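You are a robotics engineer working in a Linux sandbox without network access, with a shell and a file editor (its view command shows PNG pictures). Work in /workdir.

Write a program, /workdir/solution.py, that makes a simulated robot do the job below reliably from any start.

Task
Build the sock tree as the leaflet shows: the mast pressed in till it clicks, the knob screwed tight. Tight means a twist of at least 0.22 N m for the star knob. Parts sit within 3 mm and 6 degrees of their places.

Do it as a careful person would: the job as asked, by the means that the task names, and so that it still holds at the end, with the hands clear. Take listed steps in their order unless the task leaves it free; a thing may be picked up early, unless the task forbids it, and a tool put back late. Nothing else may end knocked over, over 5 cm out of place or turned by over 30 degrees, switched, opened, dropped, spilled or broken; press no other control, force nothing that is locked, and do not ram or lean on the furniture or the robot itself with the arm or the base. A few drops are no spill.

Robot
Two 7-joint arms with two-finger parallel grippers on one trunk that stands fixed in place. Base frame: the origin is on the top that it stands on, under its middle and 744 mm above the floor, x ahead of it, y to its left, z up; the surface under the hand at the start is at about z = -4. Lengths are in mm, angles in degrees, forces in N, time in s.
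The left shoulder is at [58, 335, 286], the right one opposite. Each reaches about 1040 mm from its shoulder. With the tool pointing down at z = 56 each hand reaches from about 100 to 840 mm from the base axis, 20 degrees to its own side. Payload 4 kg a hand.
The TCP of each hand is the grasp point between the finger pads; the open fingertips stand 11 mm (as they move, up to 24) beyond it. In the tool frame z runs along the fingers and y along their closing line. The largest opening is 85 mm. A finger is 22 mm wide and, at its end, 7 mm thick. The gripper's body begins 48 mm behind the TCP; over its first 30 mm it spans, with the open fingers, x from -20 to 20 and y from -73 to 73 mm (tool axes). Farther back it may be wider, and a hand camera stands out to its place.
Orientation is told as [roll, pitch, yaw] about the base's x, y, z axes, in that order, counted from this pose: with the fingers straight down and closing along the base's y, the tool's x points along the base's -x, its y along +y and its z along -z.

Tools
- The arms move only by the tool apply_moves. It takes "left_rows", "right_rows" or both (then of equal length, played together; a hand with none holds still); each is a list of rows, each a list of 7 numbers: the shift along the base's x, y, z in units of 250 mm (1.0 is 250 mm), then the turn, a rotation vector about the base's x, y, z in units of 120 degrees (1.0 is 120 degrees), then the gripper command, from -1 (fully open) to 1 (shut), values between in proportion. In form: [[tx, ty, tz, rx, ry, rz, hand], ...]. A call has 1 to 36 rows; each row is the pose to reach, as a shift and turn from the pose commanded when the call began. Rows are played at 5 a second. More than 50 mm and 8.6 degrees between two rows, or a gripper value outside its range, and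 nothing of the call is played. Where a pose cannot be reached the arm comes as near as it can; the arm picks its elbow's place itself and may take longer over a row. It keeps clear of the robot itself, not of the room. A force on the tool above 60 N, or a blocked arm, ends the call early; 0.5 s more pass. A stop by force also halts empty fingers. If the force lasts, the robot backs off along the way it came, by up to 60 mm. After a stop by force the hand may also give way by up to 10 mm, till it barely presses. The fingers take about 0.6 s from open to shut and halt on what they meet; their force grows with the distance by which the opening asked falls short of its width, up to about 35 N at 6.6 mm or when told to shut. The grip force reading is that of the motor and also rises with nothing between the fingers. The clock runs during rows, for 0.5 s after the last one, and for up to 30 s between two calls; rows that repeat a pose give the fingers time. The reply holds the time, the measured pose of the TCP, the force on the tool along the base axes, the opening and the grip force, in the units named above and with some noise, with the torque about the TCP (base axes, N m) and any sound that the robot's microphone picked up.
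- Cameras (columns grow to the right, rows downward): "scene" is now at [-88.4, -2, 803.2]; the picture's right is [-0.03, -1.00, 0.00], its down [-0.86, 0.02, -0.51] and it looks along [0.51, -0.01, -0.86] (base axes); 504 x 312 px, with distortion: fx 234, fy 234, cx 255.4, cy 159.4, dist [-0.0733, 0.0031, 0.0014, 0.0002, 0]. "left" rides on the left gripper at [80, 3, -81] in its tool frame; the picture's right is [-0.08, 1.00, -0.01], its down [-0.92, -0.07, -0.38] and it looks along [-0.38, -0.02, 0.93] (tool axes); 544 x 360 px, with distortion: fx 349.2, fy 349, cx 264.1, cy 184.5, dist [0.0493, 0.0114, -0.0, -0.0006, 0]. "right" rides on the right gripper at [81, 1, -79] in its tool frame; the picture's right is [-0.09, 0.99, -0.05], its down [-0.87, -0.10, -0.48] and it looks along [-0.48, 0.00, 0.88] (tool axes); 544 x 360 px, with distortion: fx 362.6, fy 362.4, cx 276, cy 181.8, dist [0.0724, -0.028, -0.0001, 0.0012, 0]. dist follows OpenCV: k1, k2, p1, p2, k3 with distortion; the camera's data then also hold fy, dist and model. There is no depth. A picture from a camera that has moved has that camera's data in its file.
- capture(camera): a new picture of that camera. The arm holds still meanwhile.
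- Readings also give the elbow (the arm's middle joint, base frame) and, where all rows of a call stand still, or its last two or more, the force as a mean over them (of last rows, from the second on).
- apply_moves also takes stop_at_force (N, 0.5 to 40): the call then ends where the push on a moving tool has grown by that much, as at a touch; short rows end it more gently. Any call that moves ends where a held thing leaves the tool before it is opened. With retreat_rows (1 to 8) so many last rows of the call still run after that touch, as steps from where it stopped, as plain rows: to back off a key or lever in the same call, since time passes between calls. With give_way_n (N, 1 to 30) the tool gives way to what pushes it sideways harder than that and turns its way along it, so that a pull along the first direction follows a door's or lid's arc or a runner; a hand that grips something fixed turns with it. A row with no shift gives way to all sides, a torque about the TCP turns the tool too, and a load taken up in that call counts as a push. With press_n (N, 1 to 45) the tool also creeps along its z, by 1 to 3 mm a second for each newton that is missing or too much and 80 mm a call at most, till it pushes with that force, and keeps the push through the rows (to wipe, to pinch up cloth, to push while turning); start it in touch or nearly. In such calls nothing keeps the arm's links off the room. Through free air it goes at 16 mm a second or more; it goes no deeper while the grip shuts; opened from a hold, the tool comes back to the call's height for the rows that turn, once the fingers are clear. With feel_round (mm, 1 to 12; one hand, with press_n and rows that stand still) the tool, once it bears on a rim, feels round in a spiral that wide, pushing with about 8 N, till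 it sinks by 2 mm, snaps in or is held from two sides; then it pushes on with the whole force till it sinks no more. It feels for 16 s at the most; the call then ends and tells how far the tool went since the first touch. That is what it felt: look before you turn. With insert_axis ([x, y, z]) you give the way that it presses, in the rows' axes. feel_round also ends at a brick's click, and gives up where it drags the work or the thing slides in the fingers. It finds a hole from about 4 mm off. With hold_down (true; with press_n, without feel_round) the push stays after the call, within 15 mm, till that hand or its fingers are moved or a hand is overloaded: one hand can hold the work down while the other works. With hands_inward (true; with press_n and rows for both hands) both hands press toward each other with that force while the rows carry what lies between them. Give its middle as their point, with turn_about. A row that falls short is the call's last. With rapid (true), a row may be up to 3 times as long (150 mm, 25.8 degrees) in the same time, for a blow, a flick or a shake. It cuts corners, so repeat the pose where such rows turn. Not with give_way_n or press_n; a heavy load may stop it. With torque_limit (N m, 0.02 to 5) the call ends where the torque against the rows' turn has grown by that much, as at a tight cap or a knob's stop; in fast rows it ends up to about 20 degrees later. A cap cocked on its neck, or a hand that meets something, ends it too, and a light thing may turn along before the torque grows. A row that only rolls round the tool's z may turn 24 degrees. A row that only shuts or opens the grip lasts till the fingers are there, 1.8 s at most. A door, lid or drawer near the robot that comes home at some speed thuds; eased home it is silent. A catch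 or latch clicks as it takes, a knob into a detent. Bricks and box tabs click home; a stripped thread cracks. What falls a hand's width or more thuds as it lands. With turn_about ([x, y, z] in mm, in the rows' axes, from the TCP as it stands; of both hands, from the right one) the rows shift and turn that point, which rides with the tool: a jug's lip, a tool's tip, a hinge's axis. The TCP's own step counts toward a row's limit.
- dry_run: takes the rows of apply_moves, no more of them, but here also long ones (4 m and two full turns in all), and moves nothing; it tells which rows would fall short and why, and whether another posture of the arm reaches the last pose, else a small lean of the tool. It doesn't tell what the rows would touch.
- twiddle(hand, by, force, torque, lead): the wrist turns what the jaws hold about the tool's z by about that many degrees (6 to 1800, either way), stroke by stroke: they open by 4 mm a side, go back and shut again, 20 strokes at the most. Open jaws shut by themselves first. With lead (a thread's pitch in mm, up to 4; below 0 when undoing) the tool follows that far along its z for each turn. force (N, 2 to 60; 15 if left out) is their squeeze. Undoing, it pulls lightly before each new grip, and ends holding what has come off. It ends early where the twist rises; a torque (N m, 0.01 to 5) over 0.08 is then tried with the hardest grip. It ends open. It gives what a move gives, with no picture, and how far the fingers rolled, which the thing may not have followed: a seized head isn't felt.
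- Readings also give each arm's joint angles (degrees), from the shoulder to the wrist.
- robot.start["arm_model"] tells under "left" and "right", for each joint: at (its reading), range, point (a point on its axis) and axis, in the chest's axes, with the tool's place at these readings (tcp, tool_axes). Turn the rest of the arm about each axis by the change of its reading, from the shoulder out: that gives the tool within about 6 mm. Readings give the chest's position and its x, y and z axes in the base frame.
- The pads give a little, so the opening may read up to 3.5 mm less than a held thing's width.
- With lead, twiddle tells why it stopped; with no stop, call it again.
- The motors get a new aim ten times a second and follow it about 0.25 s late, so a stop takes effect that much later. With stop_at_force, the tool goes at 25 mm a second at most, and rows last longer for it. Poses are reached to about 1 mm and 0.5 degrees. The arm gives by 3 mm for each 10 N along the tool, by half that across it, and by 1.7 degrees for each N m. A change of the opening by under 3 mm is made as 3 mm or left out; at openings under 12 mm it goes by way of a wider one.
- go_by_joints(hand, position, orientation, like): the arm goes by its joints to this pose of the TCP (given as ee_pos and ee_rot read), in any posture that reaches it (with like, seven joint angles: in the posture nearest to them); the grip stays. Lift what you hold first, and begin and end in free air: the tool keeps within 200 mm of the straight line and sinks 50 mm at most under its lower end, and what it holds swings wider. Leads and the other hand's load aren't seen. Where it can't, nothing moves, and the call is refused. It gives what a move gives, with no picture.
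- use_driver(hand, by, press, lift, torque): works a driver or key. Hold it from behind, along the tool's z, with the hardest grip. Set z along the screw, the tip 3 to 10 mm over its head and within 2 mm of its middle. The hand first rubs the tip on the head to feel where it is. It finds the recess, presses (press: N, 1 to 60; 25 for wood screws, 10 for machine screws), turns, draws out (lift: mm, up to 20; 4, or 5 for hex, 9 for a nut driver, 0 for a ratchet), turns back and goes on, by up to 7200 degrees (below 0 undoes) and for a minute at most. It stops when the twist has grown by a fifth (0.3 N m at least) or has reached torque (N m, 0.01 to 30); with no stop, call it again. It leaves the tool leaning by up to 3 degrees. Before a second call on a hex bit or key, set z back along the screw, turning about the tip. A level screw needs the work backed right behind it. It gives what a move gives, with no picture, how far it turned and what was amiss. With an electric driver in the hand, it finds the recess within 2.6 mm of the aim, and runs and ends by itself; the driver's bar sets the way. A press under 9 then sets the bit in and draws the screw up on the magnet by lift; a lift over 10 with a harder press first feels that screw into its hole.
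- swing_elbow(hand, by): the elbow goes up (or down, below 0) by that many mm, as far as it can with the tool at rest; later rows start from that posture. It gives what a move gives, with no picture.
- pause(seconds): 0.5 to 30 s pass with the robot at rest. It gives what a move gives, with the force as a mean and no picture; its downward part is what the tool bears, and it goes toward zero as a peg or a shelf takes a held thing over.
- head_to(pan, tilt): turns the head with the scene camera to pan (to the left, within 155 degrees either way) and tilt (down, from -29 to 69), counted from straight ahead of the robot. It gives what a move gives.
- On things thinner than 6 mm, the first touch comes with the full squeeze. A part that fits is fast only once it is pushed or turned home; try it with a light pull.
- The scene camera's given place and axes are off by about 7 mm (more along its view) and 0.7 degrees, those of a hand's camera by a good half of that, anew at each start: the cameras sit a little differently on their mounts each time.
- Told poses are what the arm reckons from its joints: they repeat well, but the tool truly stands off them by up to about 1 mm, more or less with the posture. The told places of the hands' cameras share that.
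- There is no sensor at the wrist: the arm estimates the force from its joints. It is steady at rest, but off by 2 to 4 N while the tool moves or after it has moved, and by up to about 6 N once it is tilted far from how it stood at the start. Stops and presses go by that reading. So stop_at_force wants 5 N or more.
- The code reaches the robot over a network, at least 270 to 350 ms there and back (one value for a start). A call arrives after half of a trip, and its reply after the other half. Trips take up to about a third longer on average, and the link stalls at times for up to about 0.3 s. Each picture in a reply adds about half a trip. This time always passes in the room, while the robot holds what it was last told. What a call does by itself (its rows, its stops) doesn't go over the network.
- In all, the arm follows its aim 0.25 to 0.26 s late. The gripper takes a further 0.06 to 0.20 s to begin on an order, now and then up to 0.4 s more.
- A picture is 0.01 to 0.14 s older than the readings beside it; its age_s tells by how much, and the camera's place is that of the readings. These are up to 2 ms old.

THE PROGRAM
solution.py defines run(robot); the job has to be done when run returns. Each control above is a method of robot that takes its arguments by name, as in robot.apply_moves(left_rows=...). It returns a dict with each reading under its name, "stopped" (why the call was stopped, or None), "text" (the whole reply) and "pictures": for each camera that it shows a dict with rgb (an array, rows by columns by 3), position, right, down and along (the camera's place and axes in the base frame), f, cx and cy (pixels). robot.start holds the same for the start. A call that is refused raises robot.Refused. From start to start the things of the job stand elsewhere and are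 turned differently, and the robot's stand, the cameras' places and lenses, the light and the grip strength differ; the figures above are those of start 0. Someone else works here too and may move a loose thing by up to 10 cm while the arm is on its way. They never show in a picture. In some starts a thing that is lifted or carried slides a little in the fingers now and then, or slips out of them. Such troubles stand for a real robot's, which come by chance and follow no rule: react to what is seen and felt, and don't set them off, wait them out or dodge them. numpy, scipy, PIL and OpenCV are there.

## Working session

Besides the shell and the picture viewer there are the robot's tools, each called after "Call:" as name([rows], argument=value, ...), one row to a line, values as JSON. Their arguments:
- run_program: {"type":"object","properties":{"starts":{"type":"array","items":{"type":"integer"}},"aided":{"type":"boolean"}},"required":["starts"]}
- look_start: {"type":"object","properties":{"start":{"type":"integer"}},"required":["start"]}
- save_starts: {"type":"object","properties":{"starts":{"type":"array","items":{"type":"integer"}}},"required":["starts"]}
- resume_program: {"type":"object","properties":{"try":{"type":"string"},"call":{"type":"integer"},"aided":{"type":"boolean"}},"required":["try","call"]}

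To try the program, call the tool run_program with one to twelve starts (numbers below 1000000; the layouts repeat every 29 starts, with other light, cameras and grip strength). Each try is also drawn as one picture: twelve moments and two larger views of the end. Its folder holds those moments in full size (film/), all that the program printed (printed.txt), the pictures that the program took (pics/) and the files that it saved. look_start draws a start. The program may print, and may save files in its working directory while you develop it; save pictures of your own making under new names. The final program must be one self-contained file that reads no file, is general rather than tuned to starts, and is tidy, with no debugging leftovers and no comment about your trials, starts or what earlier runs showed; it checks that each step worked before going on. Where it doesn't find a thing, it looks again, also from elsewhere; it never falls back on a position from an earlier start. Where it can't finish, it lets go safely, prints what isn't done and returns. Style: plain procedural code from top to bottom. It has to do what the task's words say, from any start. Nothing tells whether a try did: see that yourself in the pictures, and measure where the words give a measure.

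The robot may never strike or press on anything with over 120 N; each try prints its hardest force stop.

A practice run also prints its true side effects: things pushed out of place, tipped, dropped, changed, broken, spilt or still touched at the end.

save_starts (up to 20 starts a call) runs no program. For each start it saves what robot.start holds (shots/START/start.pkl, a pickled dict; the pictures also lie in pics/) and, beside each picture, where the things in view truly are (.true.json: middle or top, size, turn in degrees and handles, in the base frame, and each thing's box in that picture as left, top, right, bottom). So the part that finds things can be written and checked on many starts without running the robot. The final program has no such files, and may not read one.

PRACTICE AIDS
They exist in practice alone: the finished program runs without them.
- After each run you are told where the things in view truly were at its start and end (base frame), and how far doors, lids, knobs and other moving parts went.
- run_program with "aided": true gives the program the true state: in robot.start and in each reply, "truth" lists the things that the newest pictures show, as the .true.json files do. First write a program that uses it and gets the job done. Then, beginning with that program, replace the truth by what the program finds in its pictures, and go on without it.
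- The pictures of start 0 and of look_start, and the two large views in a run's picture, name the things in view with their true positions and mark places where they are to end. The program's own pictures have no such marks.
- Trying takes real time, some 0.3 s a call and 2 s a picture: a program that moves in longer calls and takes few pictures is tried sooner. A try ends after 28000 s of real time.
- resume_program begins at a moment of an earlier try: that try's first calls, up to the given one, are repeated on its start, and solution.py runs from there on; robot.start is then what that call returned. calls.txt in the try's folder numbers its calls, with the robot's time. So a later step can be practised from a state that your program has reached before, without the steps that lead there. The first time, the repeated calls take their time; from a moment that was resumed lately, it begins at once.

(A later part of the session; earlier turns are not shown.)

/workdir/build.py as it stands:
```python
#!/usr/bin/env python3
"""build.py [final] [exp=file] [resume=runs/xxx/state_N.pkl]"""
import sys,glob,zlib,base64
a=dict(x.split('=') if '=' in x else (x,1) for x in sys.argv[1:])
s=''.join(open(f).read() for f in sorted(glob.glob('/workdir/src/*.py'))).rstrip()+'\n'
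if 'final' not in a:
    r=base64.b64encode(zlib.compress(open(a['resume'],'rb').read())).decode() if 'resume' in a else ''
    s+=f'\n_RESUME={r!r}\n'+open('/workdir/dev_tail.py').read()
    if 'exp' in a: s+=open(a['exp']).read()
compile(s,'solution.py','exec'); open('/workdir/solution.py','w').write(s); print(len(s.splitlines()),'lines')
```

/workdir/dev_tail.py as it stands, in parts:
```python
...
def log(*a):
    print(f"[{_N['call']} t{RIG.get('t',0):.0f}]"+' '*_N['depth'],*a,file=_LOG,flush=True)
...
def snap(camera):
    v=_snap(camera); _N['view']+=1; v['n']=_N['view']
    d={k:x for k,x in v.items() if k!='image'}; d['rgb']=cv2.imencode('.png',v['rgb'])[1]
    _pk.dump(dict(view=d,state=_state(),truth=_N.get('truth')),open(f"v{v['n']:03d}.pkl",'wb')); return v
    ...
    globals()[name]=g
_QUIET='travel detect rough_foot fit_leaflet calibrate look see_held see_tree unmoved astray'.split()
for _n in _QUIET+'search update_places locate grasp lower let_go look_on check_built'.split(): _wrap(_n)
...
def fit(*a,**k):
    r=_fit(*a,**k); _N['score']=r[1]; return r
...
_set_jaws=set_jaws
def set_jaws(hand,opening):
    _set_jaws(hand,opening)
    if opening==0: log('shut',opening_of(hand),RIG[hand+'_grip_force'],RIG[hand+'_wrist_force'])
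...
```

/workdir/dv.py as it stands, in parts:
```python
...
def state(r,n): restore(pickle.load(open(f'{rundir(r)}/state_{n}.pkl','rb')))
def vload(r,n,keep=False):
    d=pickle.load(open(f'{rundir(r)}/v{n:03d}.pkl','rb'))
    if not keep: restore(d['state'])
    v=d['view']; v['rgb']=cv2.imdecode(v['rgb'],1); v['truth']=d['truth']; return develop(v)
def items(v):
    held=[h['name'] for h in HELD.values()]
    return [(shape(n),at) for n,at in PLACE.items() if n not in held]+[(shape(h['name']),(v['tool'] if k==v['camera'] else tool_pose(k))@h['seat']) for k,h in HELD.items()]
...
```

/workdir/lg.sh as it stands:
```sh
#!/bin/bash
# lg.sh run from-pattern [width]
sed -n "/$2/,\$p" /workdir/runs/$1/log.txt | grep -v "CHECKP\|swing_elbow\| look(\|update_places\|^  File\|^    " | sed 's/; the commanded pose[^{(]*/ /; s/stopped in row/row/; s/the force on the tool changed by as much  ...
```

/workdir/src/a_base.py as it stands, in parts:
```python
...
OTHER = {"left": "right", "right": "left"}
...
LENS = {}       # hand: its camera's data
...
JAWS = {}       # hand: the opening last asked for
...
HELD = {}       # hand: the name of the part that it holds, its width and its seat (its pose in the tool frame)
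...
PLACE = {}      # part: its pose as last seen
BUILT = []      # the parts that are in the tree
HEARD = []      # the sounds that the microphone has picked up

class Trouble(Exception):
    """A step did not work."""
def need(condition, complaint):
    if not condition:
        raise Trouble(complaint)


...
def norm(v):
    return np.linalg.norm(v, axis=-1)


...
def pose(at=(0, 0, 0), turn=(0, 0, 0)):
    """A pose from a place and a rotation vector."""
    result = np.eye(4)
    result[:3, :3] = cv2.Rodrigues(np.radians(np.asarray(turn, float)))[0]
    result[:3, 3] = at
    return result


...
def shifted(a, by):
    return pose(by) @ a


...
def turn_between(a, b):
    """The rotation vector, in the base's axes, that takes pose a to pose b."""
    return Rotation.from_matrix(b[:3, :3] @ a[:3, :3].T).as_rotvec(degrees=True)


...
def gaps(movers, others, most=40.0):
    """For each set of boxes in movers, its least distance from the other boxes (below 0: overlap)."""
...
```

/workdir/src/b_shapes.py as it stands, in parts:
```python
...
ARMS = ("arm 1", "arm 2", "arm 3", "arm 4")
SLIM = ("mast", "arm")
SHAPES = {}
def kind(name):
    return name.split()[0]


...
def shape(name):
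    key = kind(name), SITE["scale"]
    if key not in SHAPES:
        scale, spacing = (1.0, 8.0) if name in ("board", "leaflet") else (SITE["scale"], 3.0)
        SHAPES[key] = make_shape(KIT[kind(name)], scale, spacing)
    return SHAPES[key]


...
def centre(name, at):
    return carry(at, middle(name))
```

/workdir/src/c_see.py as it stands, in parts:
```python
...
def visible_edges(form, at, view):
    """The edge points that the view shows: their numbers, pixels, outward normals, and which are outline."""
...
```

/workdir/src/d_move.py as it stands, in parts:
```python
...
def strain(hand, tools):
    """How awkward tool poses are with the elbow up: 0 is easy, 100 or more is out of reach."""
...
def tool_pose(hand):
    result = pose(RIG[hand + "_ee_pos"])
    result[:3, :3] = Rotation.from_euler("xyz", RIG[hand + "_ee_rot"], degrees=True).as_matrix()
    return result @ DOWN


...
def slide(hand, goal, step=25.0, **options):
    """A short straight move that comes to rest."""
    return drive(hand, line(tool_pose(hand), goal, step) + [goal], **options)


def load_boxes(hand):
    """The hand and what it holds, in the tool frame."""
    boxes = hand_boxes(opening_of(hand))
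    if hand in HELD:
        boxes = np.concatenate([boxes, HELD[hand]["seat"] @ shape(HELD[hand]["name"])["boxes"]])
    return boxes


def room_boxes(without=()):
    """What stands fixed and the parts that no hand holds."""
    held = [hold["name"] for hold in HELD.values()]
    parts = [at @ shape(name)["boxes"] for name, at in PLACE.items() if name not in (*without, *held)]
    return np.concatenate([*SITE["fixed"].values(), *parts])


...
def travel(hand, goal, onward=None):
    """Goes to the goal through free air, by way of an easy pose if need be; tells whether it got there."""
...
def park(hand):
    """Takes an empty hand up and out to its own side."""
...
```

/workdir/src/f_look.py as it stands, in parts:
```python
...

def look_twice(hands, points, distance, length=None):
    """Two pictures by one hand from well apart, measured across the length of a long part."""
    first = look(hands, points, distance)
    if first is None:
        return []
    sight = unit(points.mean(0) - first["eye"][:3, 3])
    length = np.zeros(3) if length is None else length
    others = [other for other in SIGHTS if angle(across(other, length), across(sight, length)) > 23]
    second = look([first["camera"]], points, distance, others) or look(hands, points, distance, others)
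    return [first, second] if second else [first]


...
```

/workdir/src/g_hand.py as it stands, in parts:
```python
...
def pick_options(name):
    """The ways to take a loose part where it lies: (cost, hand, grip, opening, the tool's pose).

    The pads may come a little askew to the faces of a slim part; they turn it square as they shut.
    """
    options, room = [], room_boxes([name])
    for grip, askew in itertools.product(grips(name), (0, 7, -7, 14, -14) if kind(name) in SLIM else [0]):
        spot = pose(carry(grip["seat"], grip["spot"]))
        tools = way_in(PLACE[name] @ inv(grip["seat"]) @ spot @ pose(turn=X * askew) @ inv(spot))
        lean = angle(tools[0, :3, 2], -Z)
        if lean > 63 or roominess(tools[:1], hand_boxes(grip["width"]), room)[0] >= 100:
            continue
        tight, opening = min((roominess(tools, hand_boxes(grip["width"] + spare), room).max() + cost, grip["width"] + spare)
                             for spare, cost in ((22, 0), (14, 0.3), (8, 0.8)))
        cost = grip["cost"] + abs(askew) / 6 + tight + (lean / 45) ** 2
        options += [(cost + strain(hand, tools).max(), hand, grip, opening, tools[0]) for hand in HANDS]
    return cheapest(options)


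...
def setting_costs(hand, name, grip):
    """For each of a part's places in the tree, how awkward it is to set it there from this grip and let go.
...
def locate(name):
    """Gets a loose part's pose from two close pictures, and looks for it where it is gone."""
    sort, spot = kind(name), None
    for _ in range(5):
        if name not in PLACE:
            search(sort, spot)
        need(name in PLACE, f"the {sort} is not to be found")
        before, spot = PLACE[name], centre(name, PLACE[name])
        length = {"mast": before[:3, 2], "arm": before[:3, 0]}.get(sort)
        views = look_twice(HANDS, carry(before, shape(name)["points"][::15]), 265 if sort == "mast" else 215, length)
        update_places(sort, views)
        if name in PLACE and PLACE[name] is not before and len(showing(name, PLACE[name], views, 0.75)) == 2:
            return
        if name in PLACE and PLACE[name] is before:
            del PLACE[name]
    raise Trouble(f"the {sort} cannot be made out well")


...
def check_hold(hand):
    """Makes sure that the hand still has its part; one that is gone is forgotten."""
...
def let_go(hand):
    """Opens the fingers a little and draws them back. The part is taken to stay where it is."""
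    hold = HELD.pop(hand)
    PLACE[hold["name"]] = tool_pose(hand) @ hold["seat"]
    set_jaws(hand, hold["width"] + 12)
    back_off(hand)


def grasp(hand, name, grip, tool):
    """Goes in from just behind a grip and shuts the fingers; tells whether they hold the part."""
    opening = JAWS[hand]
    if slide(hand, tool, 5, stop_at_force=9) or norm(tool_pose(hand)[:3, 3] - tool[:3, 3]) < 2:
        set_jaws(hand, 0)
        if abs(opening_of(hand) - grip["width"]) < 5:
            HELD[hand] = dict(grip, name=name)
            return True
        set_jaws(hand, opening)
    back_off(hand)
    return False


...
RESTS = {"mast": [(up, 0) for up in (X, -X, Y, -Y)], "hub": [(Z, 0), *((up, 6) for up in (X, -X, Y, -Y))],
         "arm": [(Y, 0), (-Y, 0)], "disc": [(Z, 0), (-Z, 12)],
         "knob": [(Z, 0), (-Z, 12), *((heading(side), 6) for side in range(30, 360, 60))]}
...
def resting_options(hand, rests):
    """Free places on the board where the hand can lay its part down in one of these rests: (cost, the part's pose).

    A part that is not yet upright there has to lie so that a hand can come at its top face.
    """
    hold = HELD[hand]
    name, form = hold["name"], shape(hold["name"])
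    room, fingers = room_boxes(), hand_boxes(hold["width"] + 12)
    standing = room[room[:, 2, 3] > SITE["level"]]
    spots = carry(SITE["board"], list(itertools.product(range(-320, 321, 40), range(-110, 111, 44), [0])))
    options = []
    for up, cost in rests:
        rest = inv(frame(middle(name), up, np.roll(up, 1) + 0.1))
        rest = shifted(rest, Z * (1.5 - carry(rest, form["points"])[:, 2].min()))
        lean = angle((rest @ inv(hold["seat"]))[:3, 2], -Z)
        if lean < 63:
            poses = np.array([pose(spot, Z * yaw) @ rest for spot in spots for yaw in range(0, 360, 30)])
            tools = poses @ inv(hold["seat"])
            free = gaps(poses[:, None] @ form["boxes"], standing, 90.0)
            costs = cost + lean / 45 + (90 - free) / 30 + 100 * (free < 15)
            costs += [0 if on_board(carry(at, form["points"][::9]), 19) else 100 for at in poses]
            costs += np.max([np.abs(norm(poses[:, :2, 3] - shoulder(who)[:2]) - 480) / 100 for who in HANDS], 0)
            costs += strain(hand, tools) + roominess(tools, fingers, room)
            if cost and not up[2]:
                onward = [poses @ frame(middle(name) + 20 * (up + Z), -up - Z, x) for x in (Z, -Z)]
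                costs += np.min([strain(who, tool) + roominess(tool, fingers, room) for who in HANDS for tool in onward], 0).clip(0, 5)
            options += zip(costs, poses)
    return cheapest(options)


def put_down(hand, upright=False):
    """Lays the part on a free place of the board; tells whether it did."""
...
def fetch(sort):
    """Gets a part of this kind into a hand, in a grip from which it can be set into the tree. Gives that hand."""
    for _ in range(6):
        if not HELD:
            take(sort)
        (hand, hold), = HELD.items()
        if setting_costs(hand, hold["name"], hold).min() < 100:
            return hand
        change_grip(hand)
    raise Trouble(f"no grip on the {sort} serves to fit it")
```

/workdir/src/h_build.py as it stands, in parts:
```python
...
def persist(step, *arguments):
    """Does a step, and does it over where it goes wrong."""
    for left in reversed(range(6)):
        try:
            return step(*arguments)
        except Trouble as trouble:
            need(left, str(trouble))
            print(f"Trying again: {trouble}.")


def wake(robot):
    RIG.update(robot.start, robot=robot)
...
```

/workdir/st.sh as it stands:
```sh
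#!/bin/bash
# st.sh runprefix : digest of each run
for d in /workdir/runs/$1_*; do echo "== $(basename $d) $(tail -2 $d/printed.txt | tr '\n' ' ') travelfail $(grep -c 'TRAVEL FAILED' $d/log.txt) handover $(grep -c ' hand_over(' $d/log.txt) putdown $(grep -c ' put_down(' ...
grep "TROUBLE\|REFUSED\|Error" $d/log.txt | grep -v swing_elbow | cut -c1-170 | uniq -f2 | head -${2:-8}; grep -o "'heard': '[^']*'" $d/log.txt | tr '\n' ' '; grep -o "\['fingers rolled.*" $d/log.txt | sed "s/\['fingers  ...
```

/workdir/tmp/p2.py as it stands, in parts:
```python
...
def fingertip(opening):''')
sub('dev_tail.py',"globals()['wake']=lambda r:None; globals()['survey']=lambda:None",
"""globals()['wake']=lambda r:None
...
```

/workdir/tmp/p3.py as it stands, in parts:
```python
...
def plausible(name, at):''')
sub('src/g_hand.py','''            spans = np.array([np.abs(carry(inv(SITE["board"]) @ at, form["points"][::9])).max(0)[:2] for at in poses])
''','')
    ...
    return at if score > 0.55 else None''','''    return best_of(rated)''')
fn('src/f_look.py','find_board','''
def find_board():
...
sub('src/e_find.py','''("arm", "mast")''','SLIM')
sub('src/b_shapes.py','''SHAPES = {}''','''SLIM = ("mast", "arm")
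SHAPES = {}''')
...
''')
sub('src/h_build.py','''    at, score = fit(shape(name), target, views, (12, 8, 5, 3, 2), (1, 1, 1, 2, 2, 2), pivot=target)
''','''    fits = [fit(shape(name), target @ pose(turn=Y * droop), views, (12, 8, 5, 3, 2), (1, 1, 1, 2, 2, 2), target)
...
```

```bash
cd /workdir && cat > tmp/p4.py <<'EOF'
from tmp.ed import *
sub('src/b_shapes.py','SLIM = ("mast", "arm")','SLIM = {"mast": Z, "arm": X}    # the long parts, each with the axis along it')
sub('src/a_base.py','''HEARD = [] ''','''MISSED = []     # the tool poses at which a pick has failed
HEARD = [] ''')
sub('src/g_hand.py','''        length = {"mast": before[:3, 2], "arm": before[:3, 0]}.get(sort)
''','''        length = before[:3, :3] @ SLIM.get(sort, 0 * Z)
''')
sub('src/f_look.py','length=None):','length=0 * Z):')
sub('src/f_look.py','''    length = np.zeros(3) if length is None else length
''','')
fn('src/g_hand.py','unmoved','''
def ends_borne(name, at, view):
    """Whether a picture bears out the edges that run across a long part. The others fit anywhere along it."""
    form, length = shape(name), SLIM[kind(name)]
    crosswise = np.abs(form["tangents"] @ length) < 0.5
    ends = {key: values if key in ("boxes", "solids") else values[crosswise] for key, values in form.items()}
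    at, _ = fit(form, at, [view], (8, 4, 2), [0.5] * 6)
    at, score = fit(ends, at, [view], (8, 4, 2), (*(0.1 + 2 * length), 0.01, 0.01, 0.01), pivot=at)
    return score > 0.14 or visible_edges(ends, at, view)[3].sum() < 4


def unmoved(name, view):
    """Whether a picture from just over a part shows it where it is thought to be."""
    at, score = fit(shape(name), PLACE[name], [view], (6, 4, 2), (0.5, 0.5, 0.1, 0.1, 0.1, 0.5))
    near = score > 0.3 and norm(centre(name, at) - centre(name, PLACE[name])) < 3
    return near and (kind(name) not in SLIM or ends_borne(name, at, view))
''')
fn('src/g_hand.py','pick','''
def lift(hand, name, grip, tool):
    """Grasps a loose part from just over it and lifts it clear."""
    need(unmoved(name, snap(hand)), f"the {kind(name)} has been moved")
    need(grasp(hand, name, grip, tool), f"the {kind(name)} did not come between the fingers")
    if kind(name) in SLIM and not ends_borne(name, tool_pose(hand) @ grip["seat"], snap(hand)):
        let_go(hand)
        raise Trouble(f"the {kind(name)} lies otherwise in the fingers than planned")
    ends = np.array([shifted(tool, 45 * Z), tool @ pose(-55 * Z)])
    slide(hand, ends[gaps(ends[:, None] @ load_boxes(hand), room_boxes(), 8.0).argmax()], 9)
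    check_hold(hand)


def pick(name, options):
    """Takes a loose part by the first of these options that an arm can get to; tells whether one could."""
    for _, hand, grip, opening, tool in options[:8] + options[8:60:5]:
        park(OTHER[hand])
        if abs(JAWS[hand] - opening) > 1:
            set_jaws(hand, opening)
        if travel(hand, tool @ pose(-55 * Z), tool):
            try:
                lift(hand, name, grip, tool)
            except Trouble:
                MISSED.append(tool)
                raise
            return True
    return False
''')
sub('src/g_hand.py','''        options += [(cost + strain(hand, tools).max()''','''        cost += sum(norm(tools[0, :3, 3] - at[:3, 3]) + norm(turn_between(tools[0], at)) < 25 for at in MISSED)
        options += [(cost + strain(hand, tools).max()''')
sub('src/g_hand.py','HELD[hand] = dict(grip, name=name)','HELD[hand] = dict(grip, name=name, failures=0)')
sub('src/g_hand.py','''        if setting_costs(hand, hold["name"], hold).min() < 100:
            return hand
''','''        if hold["failures"] > 1 and put_down(hand):
            continue
        if setting_costs(hand, hold["name"], hold).min() < 100:
            return hand
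''')
sub('src/g_hand.py','''    """Gets a part of this kind into a hand, in a grip from which it can be set into the tree. Gives that hand."""''',
'''    """Gets a part of this kind into a hand, in a grip from which it can be set into the tree. Gives that hand.

    A part that has twice failed in one grip is laid down and taken anew.
    """''')
sub('src/h_build.py','''            print(f"Trying again: {trouble}.")
''','''            print(f"Trying again: {trouble}.")
            for hold in HELD.values():
                hold["failures"] += 1
''')
sub('src/h_build.py','reversed(range(6))','reversed(range(8))')
sub('dev_tail.py',"see_tree unmoved astray","see_tree unmoved ends_borne astray")
EOF
./py tmp/p4.py; cat > tmp/t35.py <<'EOF'
from dv import *
v=vload('020_start25',24); print(unmoved('mast',v))
v=vload('020_start26',20); print(unmoved('mast',v))
state('020_start25',122); h=HELD['left']; print(h['seat'].round(2)); o=resting_options('left',RESTS['mast']); print(len(o))
EOF
./py tmp/t35.py; sed -n '/ put_down/,$p' runs/020_start25/log.txt | grep -v CHECK | cut -c1-170 | head -6; ./st.sh 020 | grep "==" | cut -c1-140
```

```text
False
True
[[ -0.1   0.   -1.  107.6]
 [ -0.    1.    0.   -2.9]
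 [  1.    0.   -0.1  30.4]
 [  0.    0.    0.    1. ]]
0
[122 t312] put_down(left)
[123 t316] -> False
[124 t316] > apply_moves {'stop_at_force': 6} STOP: stopped in row 18 (left hand): the force on the tool changed by as much as was asked; the commanded pose now lies on t
[124 t321] let_go(left)
== 020_start2 The sock tree is built. calls 370 views 132 cpu 156 t 1059.9  travelfail 24 handover 3 putdown 0 feel 0
== 020_start20 The sock tree is built. calls 338 views 125 cpu 147 t 1070.8  travelfail 20 handover 1 putdown 0 feel 0
== 020_start21 The sock tree is built. calls 347 views 127 cpu 136 t 948.2  travelfail 0 handover 2 putdown 0 feel 0
== 020_start23 The sock tree is built. calls 358 views 129 cpu 139 t 1003.7  travelfail 0 handover 3 putdown 0 feel 1
== 020_start24 The sock tree is built. calls 364 views 135 cpu 158 t 999.8  travelfail 8 handover 2 putdown 0 feel 0
== 020_start25 Stopped: the mast cannot be made out in the fingers. Not done: set the mast in, press it home, fit hub, fit arm 1, fit arm 2,
== 020_start26 The sock tree is built. calls 383 views 136 cpu 148 t 1053.3  travelfail 6 handover 4 putdown 0 feel 0
== 020_start27 The sock tree is built. calls 381 views 133 cpu 184 t 1138.1  travelfail 8 handover 3 putdown 0 feel 0
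== 020_start28 The sock tree is built. calls 367 views 131 cpu 144 t 1003.4  travelfail 7 handover 4 putdown 0 feel 0
== 020_start36 The sock tree is built. calls 392 views 133 cpu 174 t 1143.1  travelfail 36 handover 5 putdown 1 feel 0
== 020_start37 The sock tree is built. calls 350 views 130 cpu 153 t 1004.3  travelfail 8 handover 2 putdown 0 feel 0
== 020_start42 The sock tree is built. calls 364 views 129 cpu 141 t 1036.3  travelfail 4 handover 3 putdown 0 feel 0
```

```bash
cd /workdir && cat > tmp/p5.py <<'EOF'
from tmp.ed import *
sub('src/g_hand.py','range(-320, 321, 40), range(-110, 111, 44)','range(-320, 321, 32), range(-108, 109, 36)')
sub('src/g_hand.py','100 * (free < 15)','100 * (free < 10)')
EOF
./py tmp/p5.py; ./py tmp/t35.py | tail -1; cat > tmp/e_drop.py <<'EOF'

_drive=drive
_D={'rng':None,'left':None,'n':0}
def drive(hand,path,**o):
    if _D['rng'] is None: _D['rng']=np.random.default_rng(int(abs(LENS['left']['f'])*1000))
    if hand in HELD and len(HELD)==1 and _D['n']<5:
        if _D['left'] is None: _D['left']=_D['rng'].exponential(1100)
        P=np.array([tool_pose(hand)]+list(path))[:,:3,3]; s=np.cumsum(norm(np.diff(P,axis=0)))
        if s[-1]>_D['left']:
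            k=int(np.argmax(s>_D['left'])); _D['left']=None; _D['n']+=1
            if _drive(hand,path[:k+1],**o):
                log('TESTDROP',HELD[hand]['name'],centre(HELD[hand]['name'],tool_pose(hand)@HELD[hand]['seat']))
                _set_jaws(hand,HELD[hand]['width']+10); _set_jaws(hand,0)
            return False
        _D['left']-=s[-1]
    return _drive(hand,path,**o)
import builtins as _b
def print(*a,**k):
    if 'file' in k or not str(a[0]).startswith('Trying'): _b.print(*a,**k)
EOF
./build.py exp=tmp/e_drop.py
```

```text
2
2020 lines
```

Call:
run_program(starts=[25,29,31,33,38,44,50,65], aided=true)

```text
start 25: the program ran to its end; ended at 1256 s after 449 calls; force stops 0; side effects: none; picture: runs/021_start25/film.png
truly, at the start (base frame, mm): square hub middle [232.0, 181.0, 15.0], turned -18.0 degrees; drying arm middle [696.0, -264.0, 9.0], turned 47.0 degrees; drying arm middle [655.0, -213.0, 27.0], turned -140.0 degrees; drying arm middle [734.0, -114.0, 9.0], turned 124.0 degrees; drying arm middle [509.0, 50.0, 9.0], turned -26.0 degrees; clamp disc middle [252.0, 77.0, 12.0], turned 54.0 degrees; wooden mast middle [349.0, 101.0, 20.0], turned 46.0 degrees; star knob middle [299.0, 284.0, 14.0], turned 10.0 degrees; sock tree foot middle [448.0, -46.0, 27.0], turned 136.0 degrees; sock tree board middle [468.0, -25.0, 9.0], turned 136.0 degrees; sock tree leaflet middle [310.0, -293.0, 127.0], turned 138.0 degrees
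truly, at the end (base frame, mm): square hub middle [448.0, -46.0, 213.0], turned -44.0 degrees; drying arm middle [383.0, 15.0, 228.0], turned 136.0 degrees; drying arm middle [386.0, -110.0, 228.0], turned -134.0 degrees; drying arm middle [510.0, 18.0, 228.0], turned 46.0 degrees; drying arm middle [512.0, -108.0, 228.0], turned -44.0 degrees; clamp disc middle [447.0, -46.0, 248.0], turned 43.0 degrees; wooden mast middle [448.0, -46.0, 143.0], turned 46.0 degrees; star knob middle [448.0, -46.0, 269.0], turned -177.0 degrees; sock tree leaflet middle [309.0, -293.0, 127.0], turned 139.0 degrees; canning lid middle [737.0, -746.0, 200.0], turned -144.0 degrees; canning lid middle [807.0, -674.0, 200.0], turned -144.0 degrees; empty can middle [671.0, -800.0, 157.0], turned -124.0 degrees; new apple sauce jar middle [737.0, -746.0, 148.0], turned -144.0 degrees; new plum jam jar middle [807.0, -674.0, 148.0], turned -144.0 degrees; empty can middle [619.0, -854.0, 157.0], turned -164.0 degrees
The sock tree is built.
calls 449 views 159 cpu 227 t 1255.5

start 29: the program ran to its end; ended at 1263 s after 449 calls; force stops 0; side effects: none; picture: runs/021_start29/film.png
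truly, at the start (base frame, mm): square hub middle [191.0, 72.0, 17.0], turned 134.0 degrees; drying arm middle [778.0, -155.0, 14.0], turned -8.0 degrees; drying arm middle [672.0, -101.0, 29.0], turned -119.0 degrees; drying arm middle [586.0, -52.0, 11.0], turned 58.0 degrees; drying arm middle [612.0, -83.0, 29.0], turned 50.0 degrees; clamp disc middle [109.0, 105.0, 14.0], turned -104.0 degrees; wooden mast middle [324.0, 105.0, 23.0], turned -126.0 degrees; star knob middle [256.0, 240.0, 16.0], turned -41.0 degrees; sock tree leaflet middle [249.0, -208.0, 129.0], turned 140.0 degrees; sock tree board middle [460.0, 17.0, 11.0], turned 147.0 degrees; sock tree foot middle [445.0, -7.0, 27.0], turned 147.0 degrees
truly, at the end (base frame, mm): square hub middle [445.0, -7.0, 200.0], turned 147.0 degrees; drying arm middle [376.0, 38.0, 215.0], turned 147.0 degrees; drying arm middle [514.0, -53.0, 215.0], turned -33.0 degrees; drying arm middle [400.0, -77.0, 215.0], turned -123.0 degrees; drying arm middle [491.0, 61.0, 215.0], turned 57.0 degrees; clamp disc middle [445.0, -7.0, 233.0], turned -108.0 degrees; wooden mast middle [445.0, -7.0, 135.0], turned 57.0 degrees; star knob middle [445.0, -7.0, 253.0], turned -105.0 degrees; sock tree leaflet middle [249.0, -208.0, 129.0], turned 140.0 degrees; empty can middle [805.0, -707.0, 154.0], turned -113.0 degrees; empty can middle [763.0, -769.0, 154.0], turned -153.0 degrees
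The sock tree is built.
calls 449 views 160 cpu 210 t 1263.1

start 31: the program ran to its end; ended at 1065 s after 382 calls; force stops 0; side effects: none; picture: runs/021_start31/film.png
truly, at the start (base frame, mm): square hub middle [62.0, 76.0, 13.0], turned -128.0 degrees; drying arm middle [671.0, -390.0, -1.0], turned 121.0 degrees; drying arm middle [593.0, 15.0, 7.0], turned -148.0 degrees; drying arm middle [640.0, -82.0, 24.0], turned -111.0 degrees; drying arm middle [541.0, -89.0, 25.0], turned -133.0 degrees; clamp disc middle [177.0, 241.0, 10.0], turned 88.0 degrees; wooden mast middle [254.0, 85.0, 17.0], turned 57.0 degrees; star knob middle [240.0, 158.0, 12.0], turned 83.0 degrees; sock tree foot middle [376.0, -27.0, 22.0], turned 147.0 degrees; sock tree leaflet middle [221.0, -222.0, 126.0], turned 148.0 degrees; sock tree board middle [391.0, -4.0, 8.0], turned 147.0 degrees
truly, at the end (base frame, mm): square hub middle [376.0, -28.0, 185.0], turned -123.0 degrees; drying arm middle [419.0, 38.0, 199.0], turned 57.0 degrees; drying arm middle [311.0, 15.0, 199.0], turned 147.0 degrees; drying arm middle [441.0, -70.0, 199.0], turned -33.0 degrees; drying arm middle [334.0, -93.0, 199.0], turned -123.0 degrees; clamp disc middle [377.0, -28.0, 216.0], turned 82.0 degrees; wooden mast middle [376.0, -28.0, 124.0], turned -123.0 degrees; star knob middle [376.0, -28.0, 235.0], turned -92.0 degrees; canning lid middle [814.0, -635.0, 207.0], turned -160.0 degrees; empty can middle [741.0, -725.0, 159.0], turned -113.0 degrees; new apple sauce jar middle [814.0, -635.0, 151.0], turned -160.0 degrees; empty can middle [700.0, -788.0, 159.0], turned -153.0 degrees; canning lid middle [880.0, -532.0, 207.0], turned -148.0 degrees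; sock tree leaflet middle [221.0, -222.0, 126.0], turned 148.0 degrees
truly, parts that move: jar sealer pump slides from 0 (shut) to 40 (open) mm: -0 at the start, -0 to -0 on the way, -0 at the end
The sock tree is built.
calls 382 views 139 cpu 193 t 1065.1

start 33: the program ran to its end; ended at 1180 s after 548 calls; force stops 0; side effects: pb arm3 was dropped, not set down; picture: runs/021_start33/film.png
truly, at the start (base frame, mm): square hub middle [346.0, 267.0, 19.0], turned -30.0 degrees; drying arm middle [745.0, -307.0, 10.0], turned 80.0 degrees; drying arm middle [668.0, -329.0, 17.0], turned -74.0 degrees; drying arm middle [598.0, -19.0, 13.0], turned 153.0 degrees; drying arm middle [750.0, -81.0, 4.0], turned -161.0 degrees; clamp disc middle [243.0, 136.0, 16.0], turned -42.0 degrees; wooden mast middle [359.0, 107.0, 25.0], turned -146.0 degrees; star knob middle [153.0, 184.0, 18.0], turned 173.0 degrees; sock tree leaflet middle [239.0, -204.0, 131.0], turned 129.0 degrees; sock tree foot middle [441.0, -41.0, 31.0], turned 129.0 degrees; sock tree board middle [465.0, -22.0, 13.0], turned 129.0 degrees
truly, at the end (base frame, mm): square hub middle [441.0, -41.0, 219.0], turned -51.0 degrees; drying arm middle [371.0, -97.0, 229.0], turned -141.0 degrees; drying arm middle [498.0, -111.0, 232.0], turned -51.0 degrees; drying arm middle [385.0, 29.0, 232.0], turned 129.0 degrees; drying arm middle [623.0, -114.0, 28.0], turned -94.0 degrees; clamp disc middle [243.0, 136.0, 16.0], turned -42.0 degrees; wooden mast middle [441.0, -41.0, 148.0], turned 39.0 degrees; star knob middle [154.0, 184.0, 18.0], turned 173.0 degrees; canning lid middle [645.0, -770.0, 212.0], turned -151.0 degrees; new apple sauce jar middle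 [645.0, -770.0, 156.0], turned -151.0 degrees; empty can middle [572.0, -816.0, 162.0], turned -131.0 degrees; empty can middle [514.0, -863.0, 162.0], turned -171.0 degrees; sock tree leaflet middle [239.0, -204.0, 131.0], turned 129.0 degrees
truly, parts that move: jar sealer head slides from 0 (shut) to 34 (open) mm: 0.2 at the start, 0.2 to 0.2 on the way, 0.2 at the end; jar sealer pump slides from 0 (shut) to 38 (open) mm: -0 at the start, -0 to -0 on the way, -0 at the end
Stopped: the arm cannot be made out well. Not done: fit arm 4, fit disc, fit knob, screw the knob tight.
calls 548 views 225 cpu 285 t 1179.7

start 38: the program ran to its end; ended at 1326 s after 481 calls; force stops 0; side effects: none; picture: runs/021_start38/film.png
truly, at the start (base frame, mm): square hub middle [446.0, 164.0, 18.0], turned 17.0 degrees; drying arm middle [717.0, -473.0, 9.0], turned 104.0 degrees; drying arm middle [709.0, -185.0, 13.0], turned -54.0 degrees; drying arm middle [629.0, -308.0, 30.0], turned -164.0 degrees; drying arm middle [627.0, -240.0, 30.0], turned 8.0 degrees; clamp disc middle [396.0, 237.0, 12.0], turned -137.0 degrees; wooden mast middle [588.0, 90.0, 23.0], turned 6.0 degrees; star knob middle [667.0, 177.0, 17.0], turned -109.0 degrees; sock tree leaflet middle [287.0, -202.0, 131.0], turned 89.0 degrees; sock tree foot middle [566.0, -74.0, 29.0], turned 96.0 degrees; sock tree board middle [594.0, -72.0, 13.0], turned 96.0 degrees
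truly, at the end (base frame, mm): square hub middle [566.0, -74.0, 201.0], turned 5.0 degrees; drying arm middle [648.0, -68.0, 215.0], turned 4.0 degrees; drying arm middle [571.0, -156.0, 215.0], turned -86.0 degrees; drying arm middle [484.0, -80.0, 215.0], turned -176.0 degrees; drying arm middle [560.0, 7.0, 215.0], turned 94.0 degrees; clamp disc middle [566.0, -75.0, 233.0], turned -137.0 degrees; wooden mast middle [566.0, -74.0, 136.0], turned 5.0 degrees; star knob middle [566.0, -74.0, 253.0], turned 62.0 degrees; new apple sauce jar middle [335.0, -796.0, 152.0], turned 176.0 degrees; sock tree leaflet middle [287.0, -202.0, 131.0], turned 89.0 degrees; empty can middle [250.0, -795.0, 157.0], turned -164.0 degrees; jar sealer pump middle [586.0, -893.0, 265.0], slid to -0.0 (shut 0.0, open 43.0); jar sealer head middle [706.0, -849.0, 299.0], slid to 0.3 (shut 0.0, open 39.0)
truly, parts that move: jar sealer pump slides from 0 (shut) to 43 (open) mm: -0 at the start, -0 to -0 on the way, -0 at the end; jar sealer head slides from 0 (shut) to 39 (open) mm: 0.3 at the start, 0.3 to 0.3 on the way, 0.3 at the end
The sock tree is built.
calls 481 views 169 cpu 229 t 1326.3

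start 44: the program ran to its end; ended at 1048 s after 535 calls; force stops 0; side effects: none; picture: runs/021_start44/film.png
truly, at the start (base frame, mm): square hub middle [548.0, 362.0, 17.0], turned -175.0 degrees; drying arm middle [622.0, -313.0, 28.0], turned 169.0 degrees; drying arm middle [518.0, -274.0, 29.0], turned 0.0 degrees; drying arm middle [529.0, -190.0, 29.0], turned 172.0 degrees; drying arm middle [516.0, -104.0, 12.0], turned 158.0 degrees; clamp disc middle [437.0, 311.0, 14.0], turned -53.0 degrees; wooden mast middle [484.0, 189.0, 21.0], turned 6.0 degrees; star knob middle [363.0, 331.0, 16.0], turned 38.0 degrees; sock tree foot middle [464.0, 21.0, 27.0], turned 96.0 degrees; sock tree board middle [493.0, 24.0, 12.0], turned 96.0 degrees; sock tree leaflet middle [182.0, 36.0, 130.0], turned 95.0 degrees
truly, at the end (base frame, mm): square hub middle [537.0, -47.0, 198.0], turned 171.0 degrees; drying arm middle [622.0, -313.0, 28.0], turned 169.0 degrees; drying arm middle [518.0, -274.0, 29.0], turned 0.0 degrees; drying arm middle [529.0, -190.0, 29.0], turned 172.0 degrees; clamp disc middle [437.0, 311.0, 14.0], turned -53.0 degrees; wooden mast middle [536.0, -56.0, 137.0], turned -99.0 degrees; star knob middle [363.0, 331.0, 16.0], turned 38.0 degrees; canning lid middle [318.0, -673.0, 212.0], turned -159.0 degrees; new plum jam jar middle [318.0, -673.0, 156.0], turned -159.0 degrees; jar sealer head middle [599.0, -756.0, 279.0], slid to 0.2 (shut 0.0, open 35.0); jar sealer pump middle [491.0, -795.0, 249.0], slid to -0.0 (shut 0.0, open 39.0); jar sealer middle [556.0, -769.0, 224.0], turned -174.0 degrees; empty can middle [148.0, -698.0, 156.0], turned -164.0 degrees
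truly, parts that move: jar sealer head slides from 0 (shut) to 35 (open) mm: 0.2 at the start, 0.2 to 0.2 on the way, 0.2 at the end; jar sealer pump slides from 0 (shut) to 39 (open) mm: -0 at the start, -0 to -0 on the way, -0 at the end
Stopped: the hub is not to be found. Not done: fit hub, fit arm 1, fit arm 2, fit arm 3, fit arm 4, fit disc, fit knob, screw the knob tight.
calls 535 views 228 cpu 143 t 1048.0

start 50: the program ran to its end; ended at 1088 s after 556 calls; force stops 0; side effects: pb hub on the floor; picture: runs/021_start50/film.png
truly, at the start (base frame, mm): square hub middle [570.0, 295.0, 13.0], turned -170.0 degrees; drying arm middle [683.0, -280.0, 7.0], turned 163.0 degrees; drying arm middle [551.0, -238.0, 25.0], turned 170.0 degrees; drying arm middle [667.0, -70.0, 7.0], turned 53.0 degrees; drying arm middle [604.0, -320.0, 10.0], turned -171.0 degrees; clamp disc middle [626.0, 392.0, 10.0], turned -19.0 degrees; wooden mast middle [611.0, 220.0, 19.0], turned 169.0 degrees; star knob middle [633.0, 299.0, 12.0], turned 121.0 degrees; sock tree leaflet middle [280.0, 22.0, 126.0], turned 83.0 degrees; sock tree foot middle [561.0, 56.0, 23.0], turned 82.0 degrees; sock tree board middle [588.0, 52.0, 8.0], turned 82.0 degrees
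truly, at the end (base frame, mm): square hub middle [1679.0, 458.0, -719.0], turned 26.0 degrees; drying arm middle [683.0, -280.0, 7.0], turned 163.0 degrees; drying arm middle [551.0, -238.0, 25.0], turned 170.0 degrees; drying arm middle [667.0, -70.0, 7.0], turned 53.0 degrees; drying arm middle [604.0, -320.0, 10.0], turned -171.0 degrees; clamp disc middle [626.0, 392.0, 10.0], turned -19.0 degrees; wooden mast middle [561.0, 56.0, 131.0], turned -99.0 degrees; star knob middle [633.0, 298.0, 12.0], turned 121.0 degrees; jar sealer head middle [507.0, -730.0, 285.0], slid to 0.2 (shut 0.0, open 37.0); jar sealer pump middle [386.0, -743.0, 253.0], slid to -0.0 (shut 0.0, open 41.0); jar sealer middle [460.0, -732.0, 227.0], turned 172.0 degrees; new plum jam jar middle [225.0, -643.0, 150.0], turned 119.0 degrees; new apple sauce jar middle [163.0, -589.0, 150.0], turned 162.0 degrees; empty can middle [80.0, -567.0, 156.0], turned -178.0 degrees
truly, parts that move: jar sealer head slides from 0 (shut) to 37 (open) mm: 0.2 at the start, 0.2 to 0.2 on the way, 0.2 at the end; jar sealer pump slides from 0 (shut) to 41 (open) mm: -0 at the start, -0 to -0 on the way, -0 at the end
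Stopped: the hub is not to be found. Not done: fit hub, fit arm 1, fit arm 2, fit arm 3, fit arm 4, fit disc, fit knob, screw the knob tight.
calls 556 views 244 cpu 129 t 1087.4

start 65: the program ran to its end; ended at 2392 s after 824 calls; force stops 0; side effects: pb arm0 on the floor; pb arm2 on the floor; picture: runs/021_start65/film.png
truly, at the start (base frame, mm): square hub middle [765.0, -190.0, 12.0], turned 7.0 degrees; drying arm middle [174.0, -180.0, 6.0], turned 7.0 degrees; drying arm middle [267.0, -331.0, 6.0], turned 95.0 degrees; drying arm middle [357.0, -253.0, 6.0], turned 170.0 degrees; drying arm middle [329.0, -343.0, 3.0], turned 89.0 degrees; clamp disc middle [777.0, 8.0, 9.0], turned -142.0 degrees; wooden mast middle [659.0, -110.0, 18.0], turned 97.0 degrees; star knob middle [678.0, 57.0, 8.0], turned -165.0 degrees; orange t-shirt middle [339.0, 621.0, 23.0], its own corners (two of the hem, then the upper outer ends) [[329.0, 638.0, 12.0], [326.0, 617.0, -8.0], [402.0, 610.0, -8.0], [239.0, 584.0, -2.0]], the middle of its top edge [343.0, 559.0, -8.0], 19% lying open; sock tree leaflet middle [528.0, 163.0, 124.0], turned 4.0 degrees
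truly, at the end (base frame, mm): square hub middle [500.0, -120.0, 207.0], turned -83.0 degrees; drying arm middle [890.0, -987.0, -743.0], turned 92.0 degrees; drying arm middle [510.0, -207.0, 219.0], turned -83.0 degrees; drying arm middle [1223.0, -737.0, -743.0], turned -3.0 degrees; drying arm middle [488.0, -33.0, 219.0], turned 97.0 degrees; clamp disc middle [777.0, 8.0, 9.0], turned -142.0 degrees; wooden mast middle [500.0, -120.0, 138.0], turned 97.0 degrees; star knob middle [678.0, 57.0, 8.0], turned -165.0 degrees; orange t-shirt middle [339.0, 621.0, 23.0], its own corners (two of the hem, then the upper outer ends) [[329.0, 638.0, 12.0], [326.0, 617.0, -8.0], [402.0, 610.0, -8.0], [239.0, 584.0, -2.0]], the middle of its top edge [343.0, 559.0, -8.0], 19% lying open; sock tree leaflet middle [528.0, 163.0, 124.0], turned 4.0 degrees
Stopped: the arm is not to be found. Not done: fit arm 3, fit arm 4, fit disc, fit knob, screw the knob tight.
calls 824 views 295 cpu 587 t 2391.8
```

```bash
cd /workdir; for s in 25 29 31 33 38 44 50 65; do echo "== $s"; grep "TESTDROP\|TROUBLE" runs/021_start$s/log.txt | sed 's/  */ /g' | uniq -f2 | cut -c1-80 | head -16 | tr '\n' ';'; echo; done
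```

```text
== 25
[58 t159] TESTDROP mast [402.2 5.9 181.5];[60 t162] TROUBLE the mast slipped out;[74 t195] TESTDROP mast [443.7 89.4 196.8];[76 t198] TROUBLE the mast slipped out;[149 t366] TESTDROP hub [449. -46.6 270.5];[151 t369] TROUBLE the hub slipped out;[167 t403] TESTDROP arm 1 [516.6 46.9 31.4];[169 t405] TROUBLE the arm slipped out;[224 t526] TESTDROP arm 4 [418.4 44.7 356.4];[226 t529] TROUBLE the arm slipped out;[335 t776] TROUBLE the arm has slid in the fingers;
== 29
[172 t423] TESTDROP arm 1 [611.8 -82.5 35.9];[245 t572] TESTDROP arm 2 [378.1 13.3 287.3];[249 t578] TROUBLE the arm slipped out;[257 t592] TROUBLE the arm did not stay in its place;[272 t627] TESTDROP arm 2 [317.9 85.6 243.3];[274 t629] TROUBLE the arm slipped out;[290 t670] TESTDROP arm 2 [391.6 142.2 225.2];[292 t672] TROUBLE the arm slipped out;[321 t756] TESTDROP arm 2 [412.4 84.2 288.6];[323 t758] TROUBLE the arm slipped out;
== 31
[260 t617] TROUBLE the arm slipped out;
== 33
[175 t402] TESTDROP arm 1 [ 626.1 -106.5 167.3];[177 t405] TROUBLE the arm slipped out;[186 t425] TROUBLE the arm did not come between the fingers;[250 t563] TESTDROP arm 4 [ 588. -199.5 195.6];[252 t566] TROUBLE the arm slipped out;[318 t702] TROUBLE the arm cannot be made out well;
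== 38
[110 t273] TESTDROP hub [453. 133.8 287.8];[112 t276] TROUBLE the hub slipped out;[196 t483] TESTDROP arm 2 [ 656.3 -239.7 148.2];[198 t485] TROUBLE the arm slipped out;[254 t608] TESTDROP arm 2 [ 496.9 -247.5 295.5];[256 t610] TROUBLE the arm slipped out;[269 t642] TESTDROP arm 4 [ 643.4 -359.8 165. ];[271 t645] TROUBLE the arm slipped out;[347 t821] TESTDROP arm 4 [ 444. -225.2 244.8];[349 t824] TROUBLE the arm slipped out;[438 t1060] TROUBLE the knob has been moved;
== 44
[51 t147] TROUBLE the mast did not come between the fingers;[114 t284] TESTDROP hub [512.9 114.9 273.6];[116 t287] TROUBLE the hub slipped out;[147 t356] TESTDROP hub [464.9 20. 235.8];[149 t359] TROUBLE the hub slipped out;[157 t372] TROUBLE the hub did not stay in its place;[228 t520] TROUBLE the hub is not to be found;
== 50
[95 t242] TESTDROP hub [561.8 70.2 272.9];[100 t249] TROUBLE the hub slipped out;[108 t261] TROUBLE the hub did not stay in its place;[179 t406] TROUBLE the hub is not to be found;
== 65
[56 t176] TROUBLE the other hand cannot see the mast;[177 t660] TESTDROP arm 1 [ 351.2 -241.6 205. ];[179 t663] TROUBLE the arm slipped out;[190 t686] TESTDROP arm 2 [ 328.3 -344.3 19.6];[192 t688] TROUBLE the arm slipped out;[321 t1007] TESTDROP arm 4 [ 522.9 -206.4 328.6];[323 t1010] TROUBLE the arm slipped out;[397 t1222] TROUBLE the arm is not to be found;
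```

```bash
cd /workdir && ./lg.sh 021_start44 ' build(hub' 200 | grep -v "TRAVEL F\|tree d" | head -48
```

```text
[103 t257] build(hub)
[103 t257]  locate(hub)
[107 t264]    detect(hub, [view38, view39]) -> [[0.81, <[548.  363.6   5.7] z[  0   0 100] x[100   9   0]>]] 
[107 t264]  options 34 [('0.41', 'left', '[ 0.  0. 14.]', '0'), ('0.41', 'left', '[ 0.  0. 14.]', '0'), ('0.41', 'left', '[ 0.  0. 14.]', '0')]
[110 t272]  unmoved(hub, view40) -> True 
[110 t272]  grasp(left, hub, {..}, <[548.  363.6  31.6] z[   0    0 -100] x[ -9 100   0]>)
[111 t272]   > apply_moves {'stop_at_force': 9} STOP: None  ([548.0, 363.3, 31.9], 'F', [-0.9, 1.0, 1.6], 'M', [-0.27, -0.23, 0.02], 'w', 75.6)
[112 t278]   shut 54.4 35.9 [-0.9, 1.0, 1.5]
[112 t278]  -> True
[114 t284]  TESTDROP hub [512.9 114.9 273.6]
[116 t287]  TROUBLE the hub slipped out
[116 t287] build(hub)
[116 t287]  locate(hub)
[116 t287]   search(hub, None)
[118 t289]     detect(hub, [view41]) -> [[0.69, <[518.6 130.9   6.8] z[  8  -2 100] x[100   6  -7]>]] 
[122 t297]    detect(hub, [view42, view43]) -> [[0.76, <[519.5 130.8   5.6] z[  1   0 100] x[100   6  -1]>]] 
[122 t297]  options 47 [('0.33', 'right', '[ 0.  0. 14.]', '0'), ('0.33', 'right', '[ 0.  0. 14.]', '0'), ('0.33', 'right', '[ 0.  0. 14.]', '0')]
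[127 t311]  unmoved(hub, view44) -> True 
[127 t311]  grasp(right, hub, {..}, <[519.7 130.8  31.5] z[  -1    0 -100] x[ -6 100   0]>)
[128 t311]   > apply_moves {'stop_at_force': 9} STOP: None  ([520.1, 130.6, 31.5], 'F', [-1.4, -0.7, 0.5], 'M', [0.08, 0.11, -0.02], 'w', 76.0)
[129 t317]   shut 54.4 35.8 [-1.7, -0.7, 0.4]
[129 t317]  -> True
[133 t325]  insert(right, 1, view45)
[133 t325]   look_on(right, <[464.7  22.1 177.8] z[  0   0 100] x[99 10  0]>)
[138 t342]   -> True
[140 t342]   see_tree([mast], [464.7  22.1 206.5], [view45, view47]) -> 0.58 
[140 t342]   see_held(right, [view47, view48]) -> 0.75 
[140 t342]      seat d [-0.3  0.1  1.3] [-0.1 -0.1  0.1] c [464.5  21.9 260.9] ([464.0, 22.0, 262.0], -174.0, 1)
[142 t347]   > apply_moves {'stop_at_force': 7} STOP: None  ([465.2, 20.1, 269.2], 'F', [-1.2, -0.3, -1.0], 'M', [-0.23, -0.23, -0.01], 'w', 54.4)
[144 t348]   see_tree([mast], [464.7  22.1 206.5], [view45, view49]) -> 0.58 
[144 t348]   see_held(right, [view49, view50]) -> 0.75 
[144 t348]      seat d [-0.2 -0.1 -0.4] [-0.1  0.   0.1] c [465.4  19.7 253.7] ([465.0, 20.0, 255.0], -173.0, 1)
[146 t352]   > apply_moves {'stop_at_force': 7} STOP: None  ([464.9, 20.6, 265.2], 'F', [-1.4, -1.0, -0.4], 'M', [0.02, -0.24, -0.13], 'w', 54.4)
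[146 t353]   lower(right, <[464.4  20.4 204.4] z[   0    0 -100] x[-12  99   0]>, 3)
[147 t353]    > apply_moves {'stop_at_force': 6} STOP: None  ([464.8, 20.5, 251.3], 'F', [-0.9, -1.3, 2.0], 'M', [-0.06, -0.01, 0.05], 'w', 54.4)
[147 t356]    TESTDROP hub [464.9  20.  235.8]
[149 t359]    TROUBLE the hub slipped out
[150 t362]  check_built(hub, <[464.5  20.  177.7] z[  0   0 100] x[99 12  0]>)
[152 t362]   astray(<[464.1  20.3 177.4] z[  0   0 100] x[99 11  0]>, <[464.5  20.  177.7] z[  0   0 100] x[99 12  0]>) -> [0.53, 0.20] 
[152 t362]      inplace hub 0.02 False
[156 t370]   > apply_moves {} STOP: row 5 (right hand): the held thing left the tool ([531.3, -74.9, 302.5], 'F', [-1.4, -1.4, 1.4], 'M', [-0.15, -0.15, -0.07], 'w', 0.0)
[157 t372]   astray(<[464.8  20.1 177.7] z[  9   1 100] x[ 99  12 -10]>, <[464.5  20.  177.7] z[  0   0 100] x[99 12  0]>) -> [0.34, 5.49] 
[157 t372]      inplace hub 0.01 False
[157 t372]   TROUBLE the hub did not stay in its place
[157 t372] build(hub)
[157 t372]  locate(hub)
[157 t372]   search(hub, None)
[159 t375]     detect(hub, [view55]) -> [] 
```

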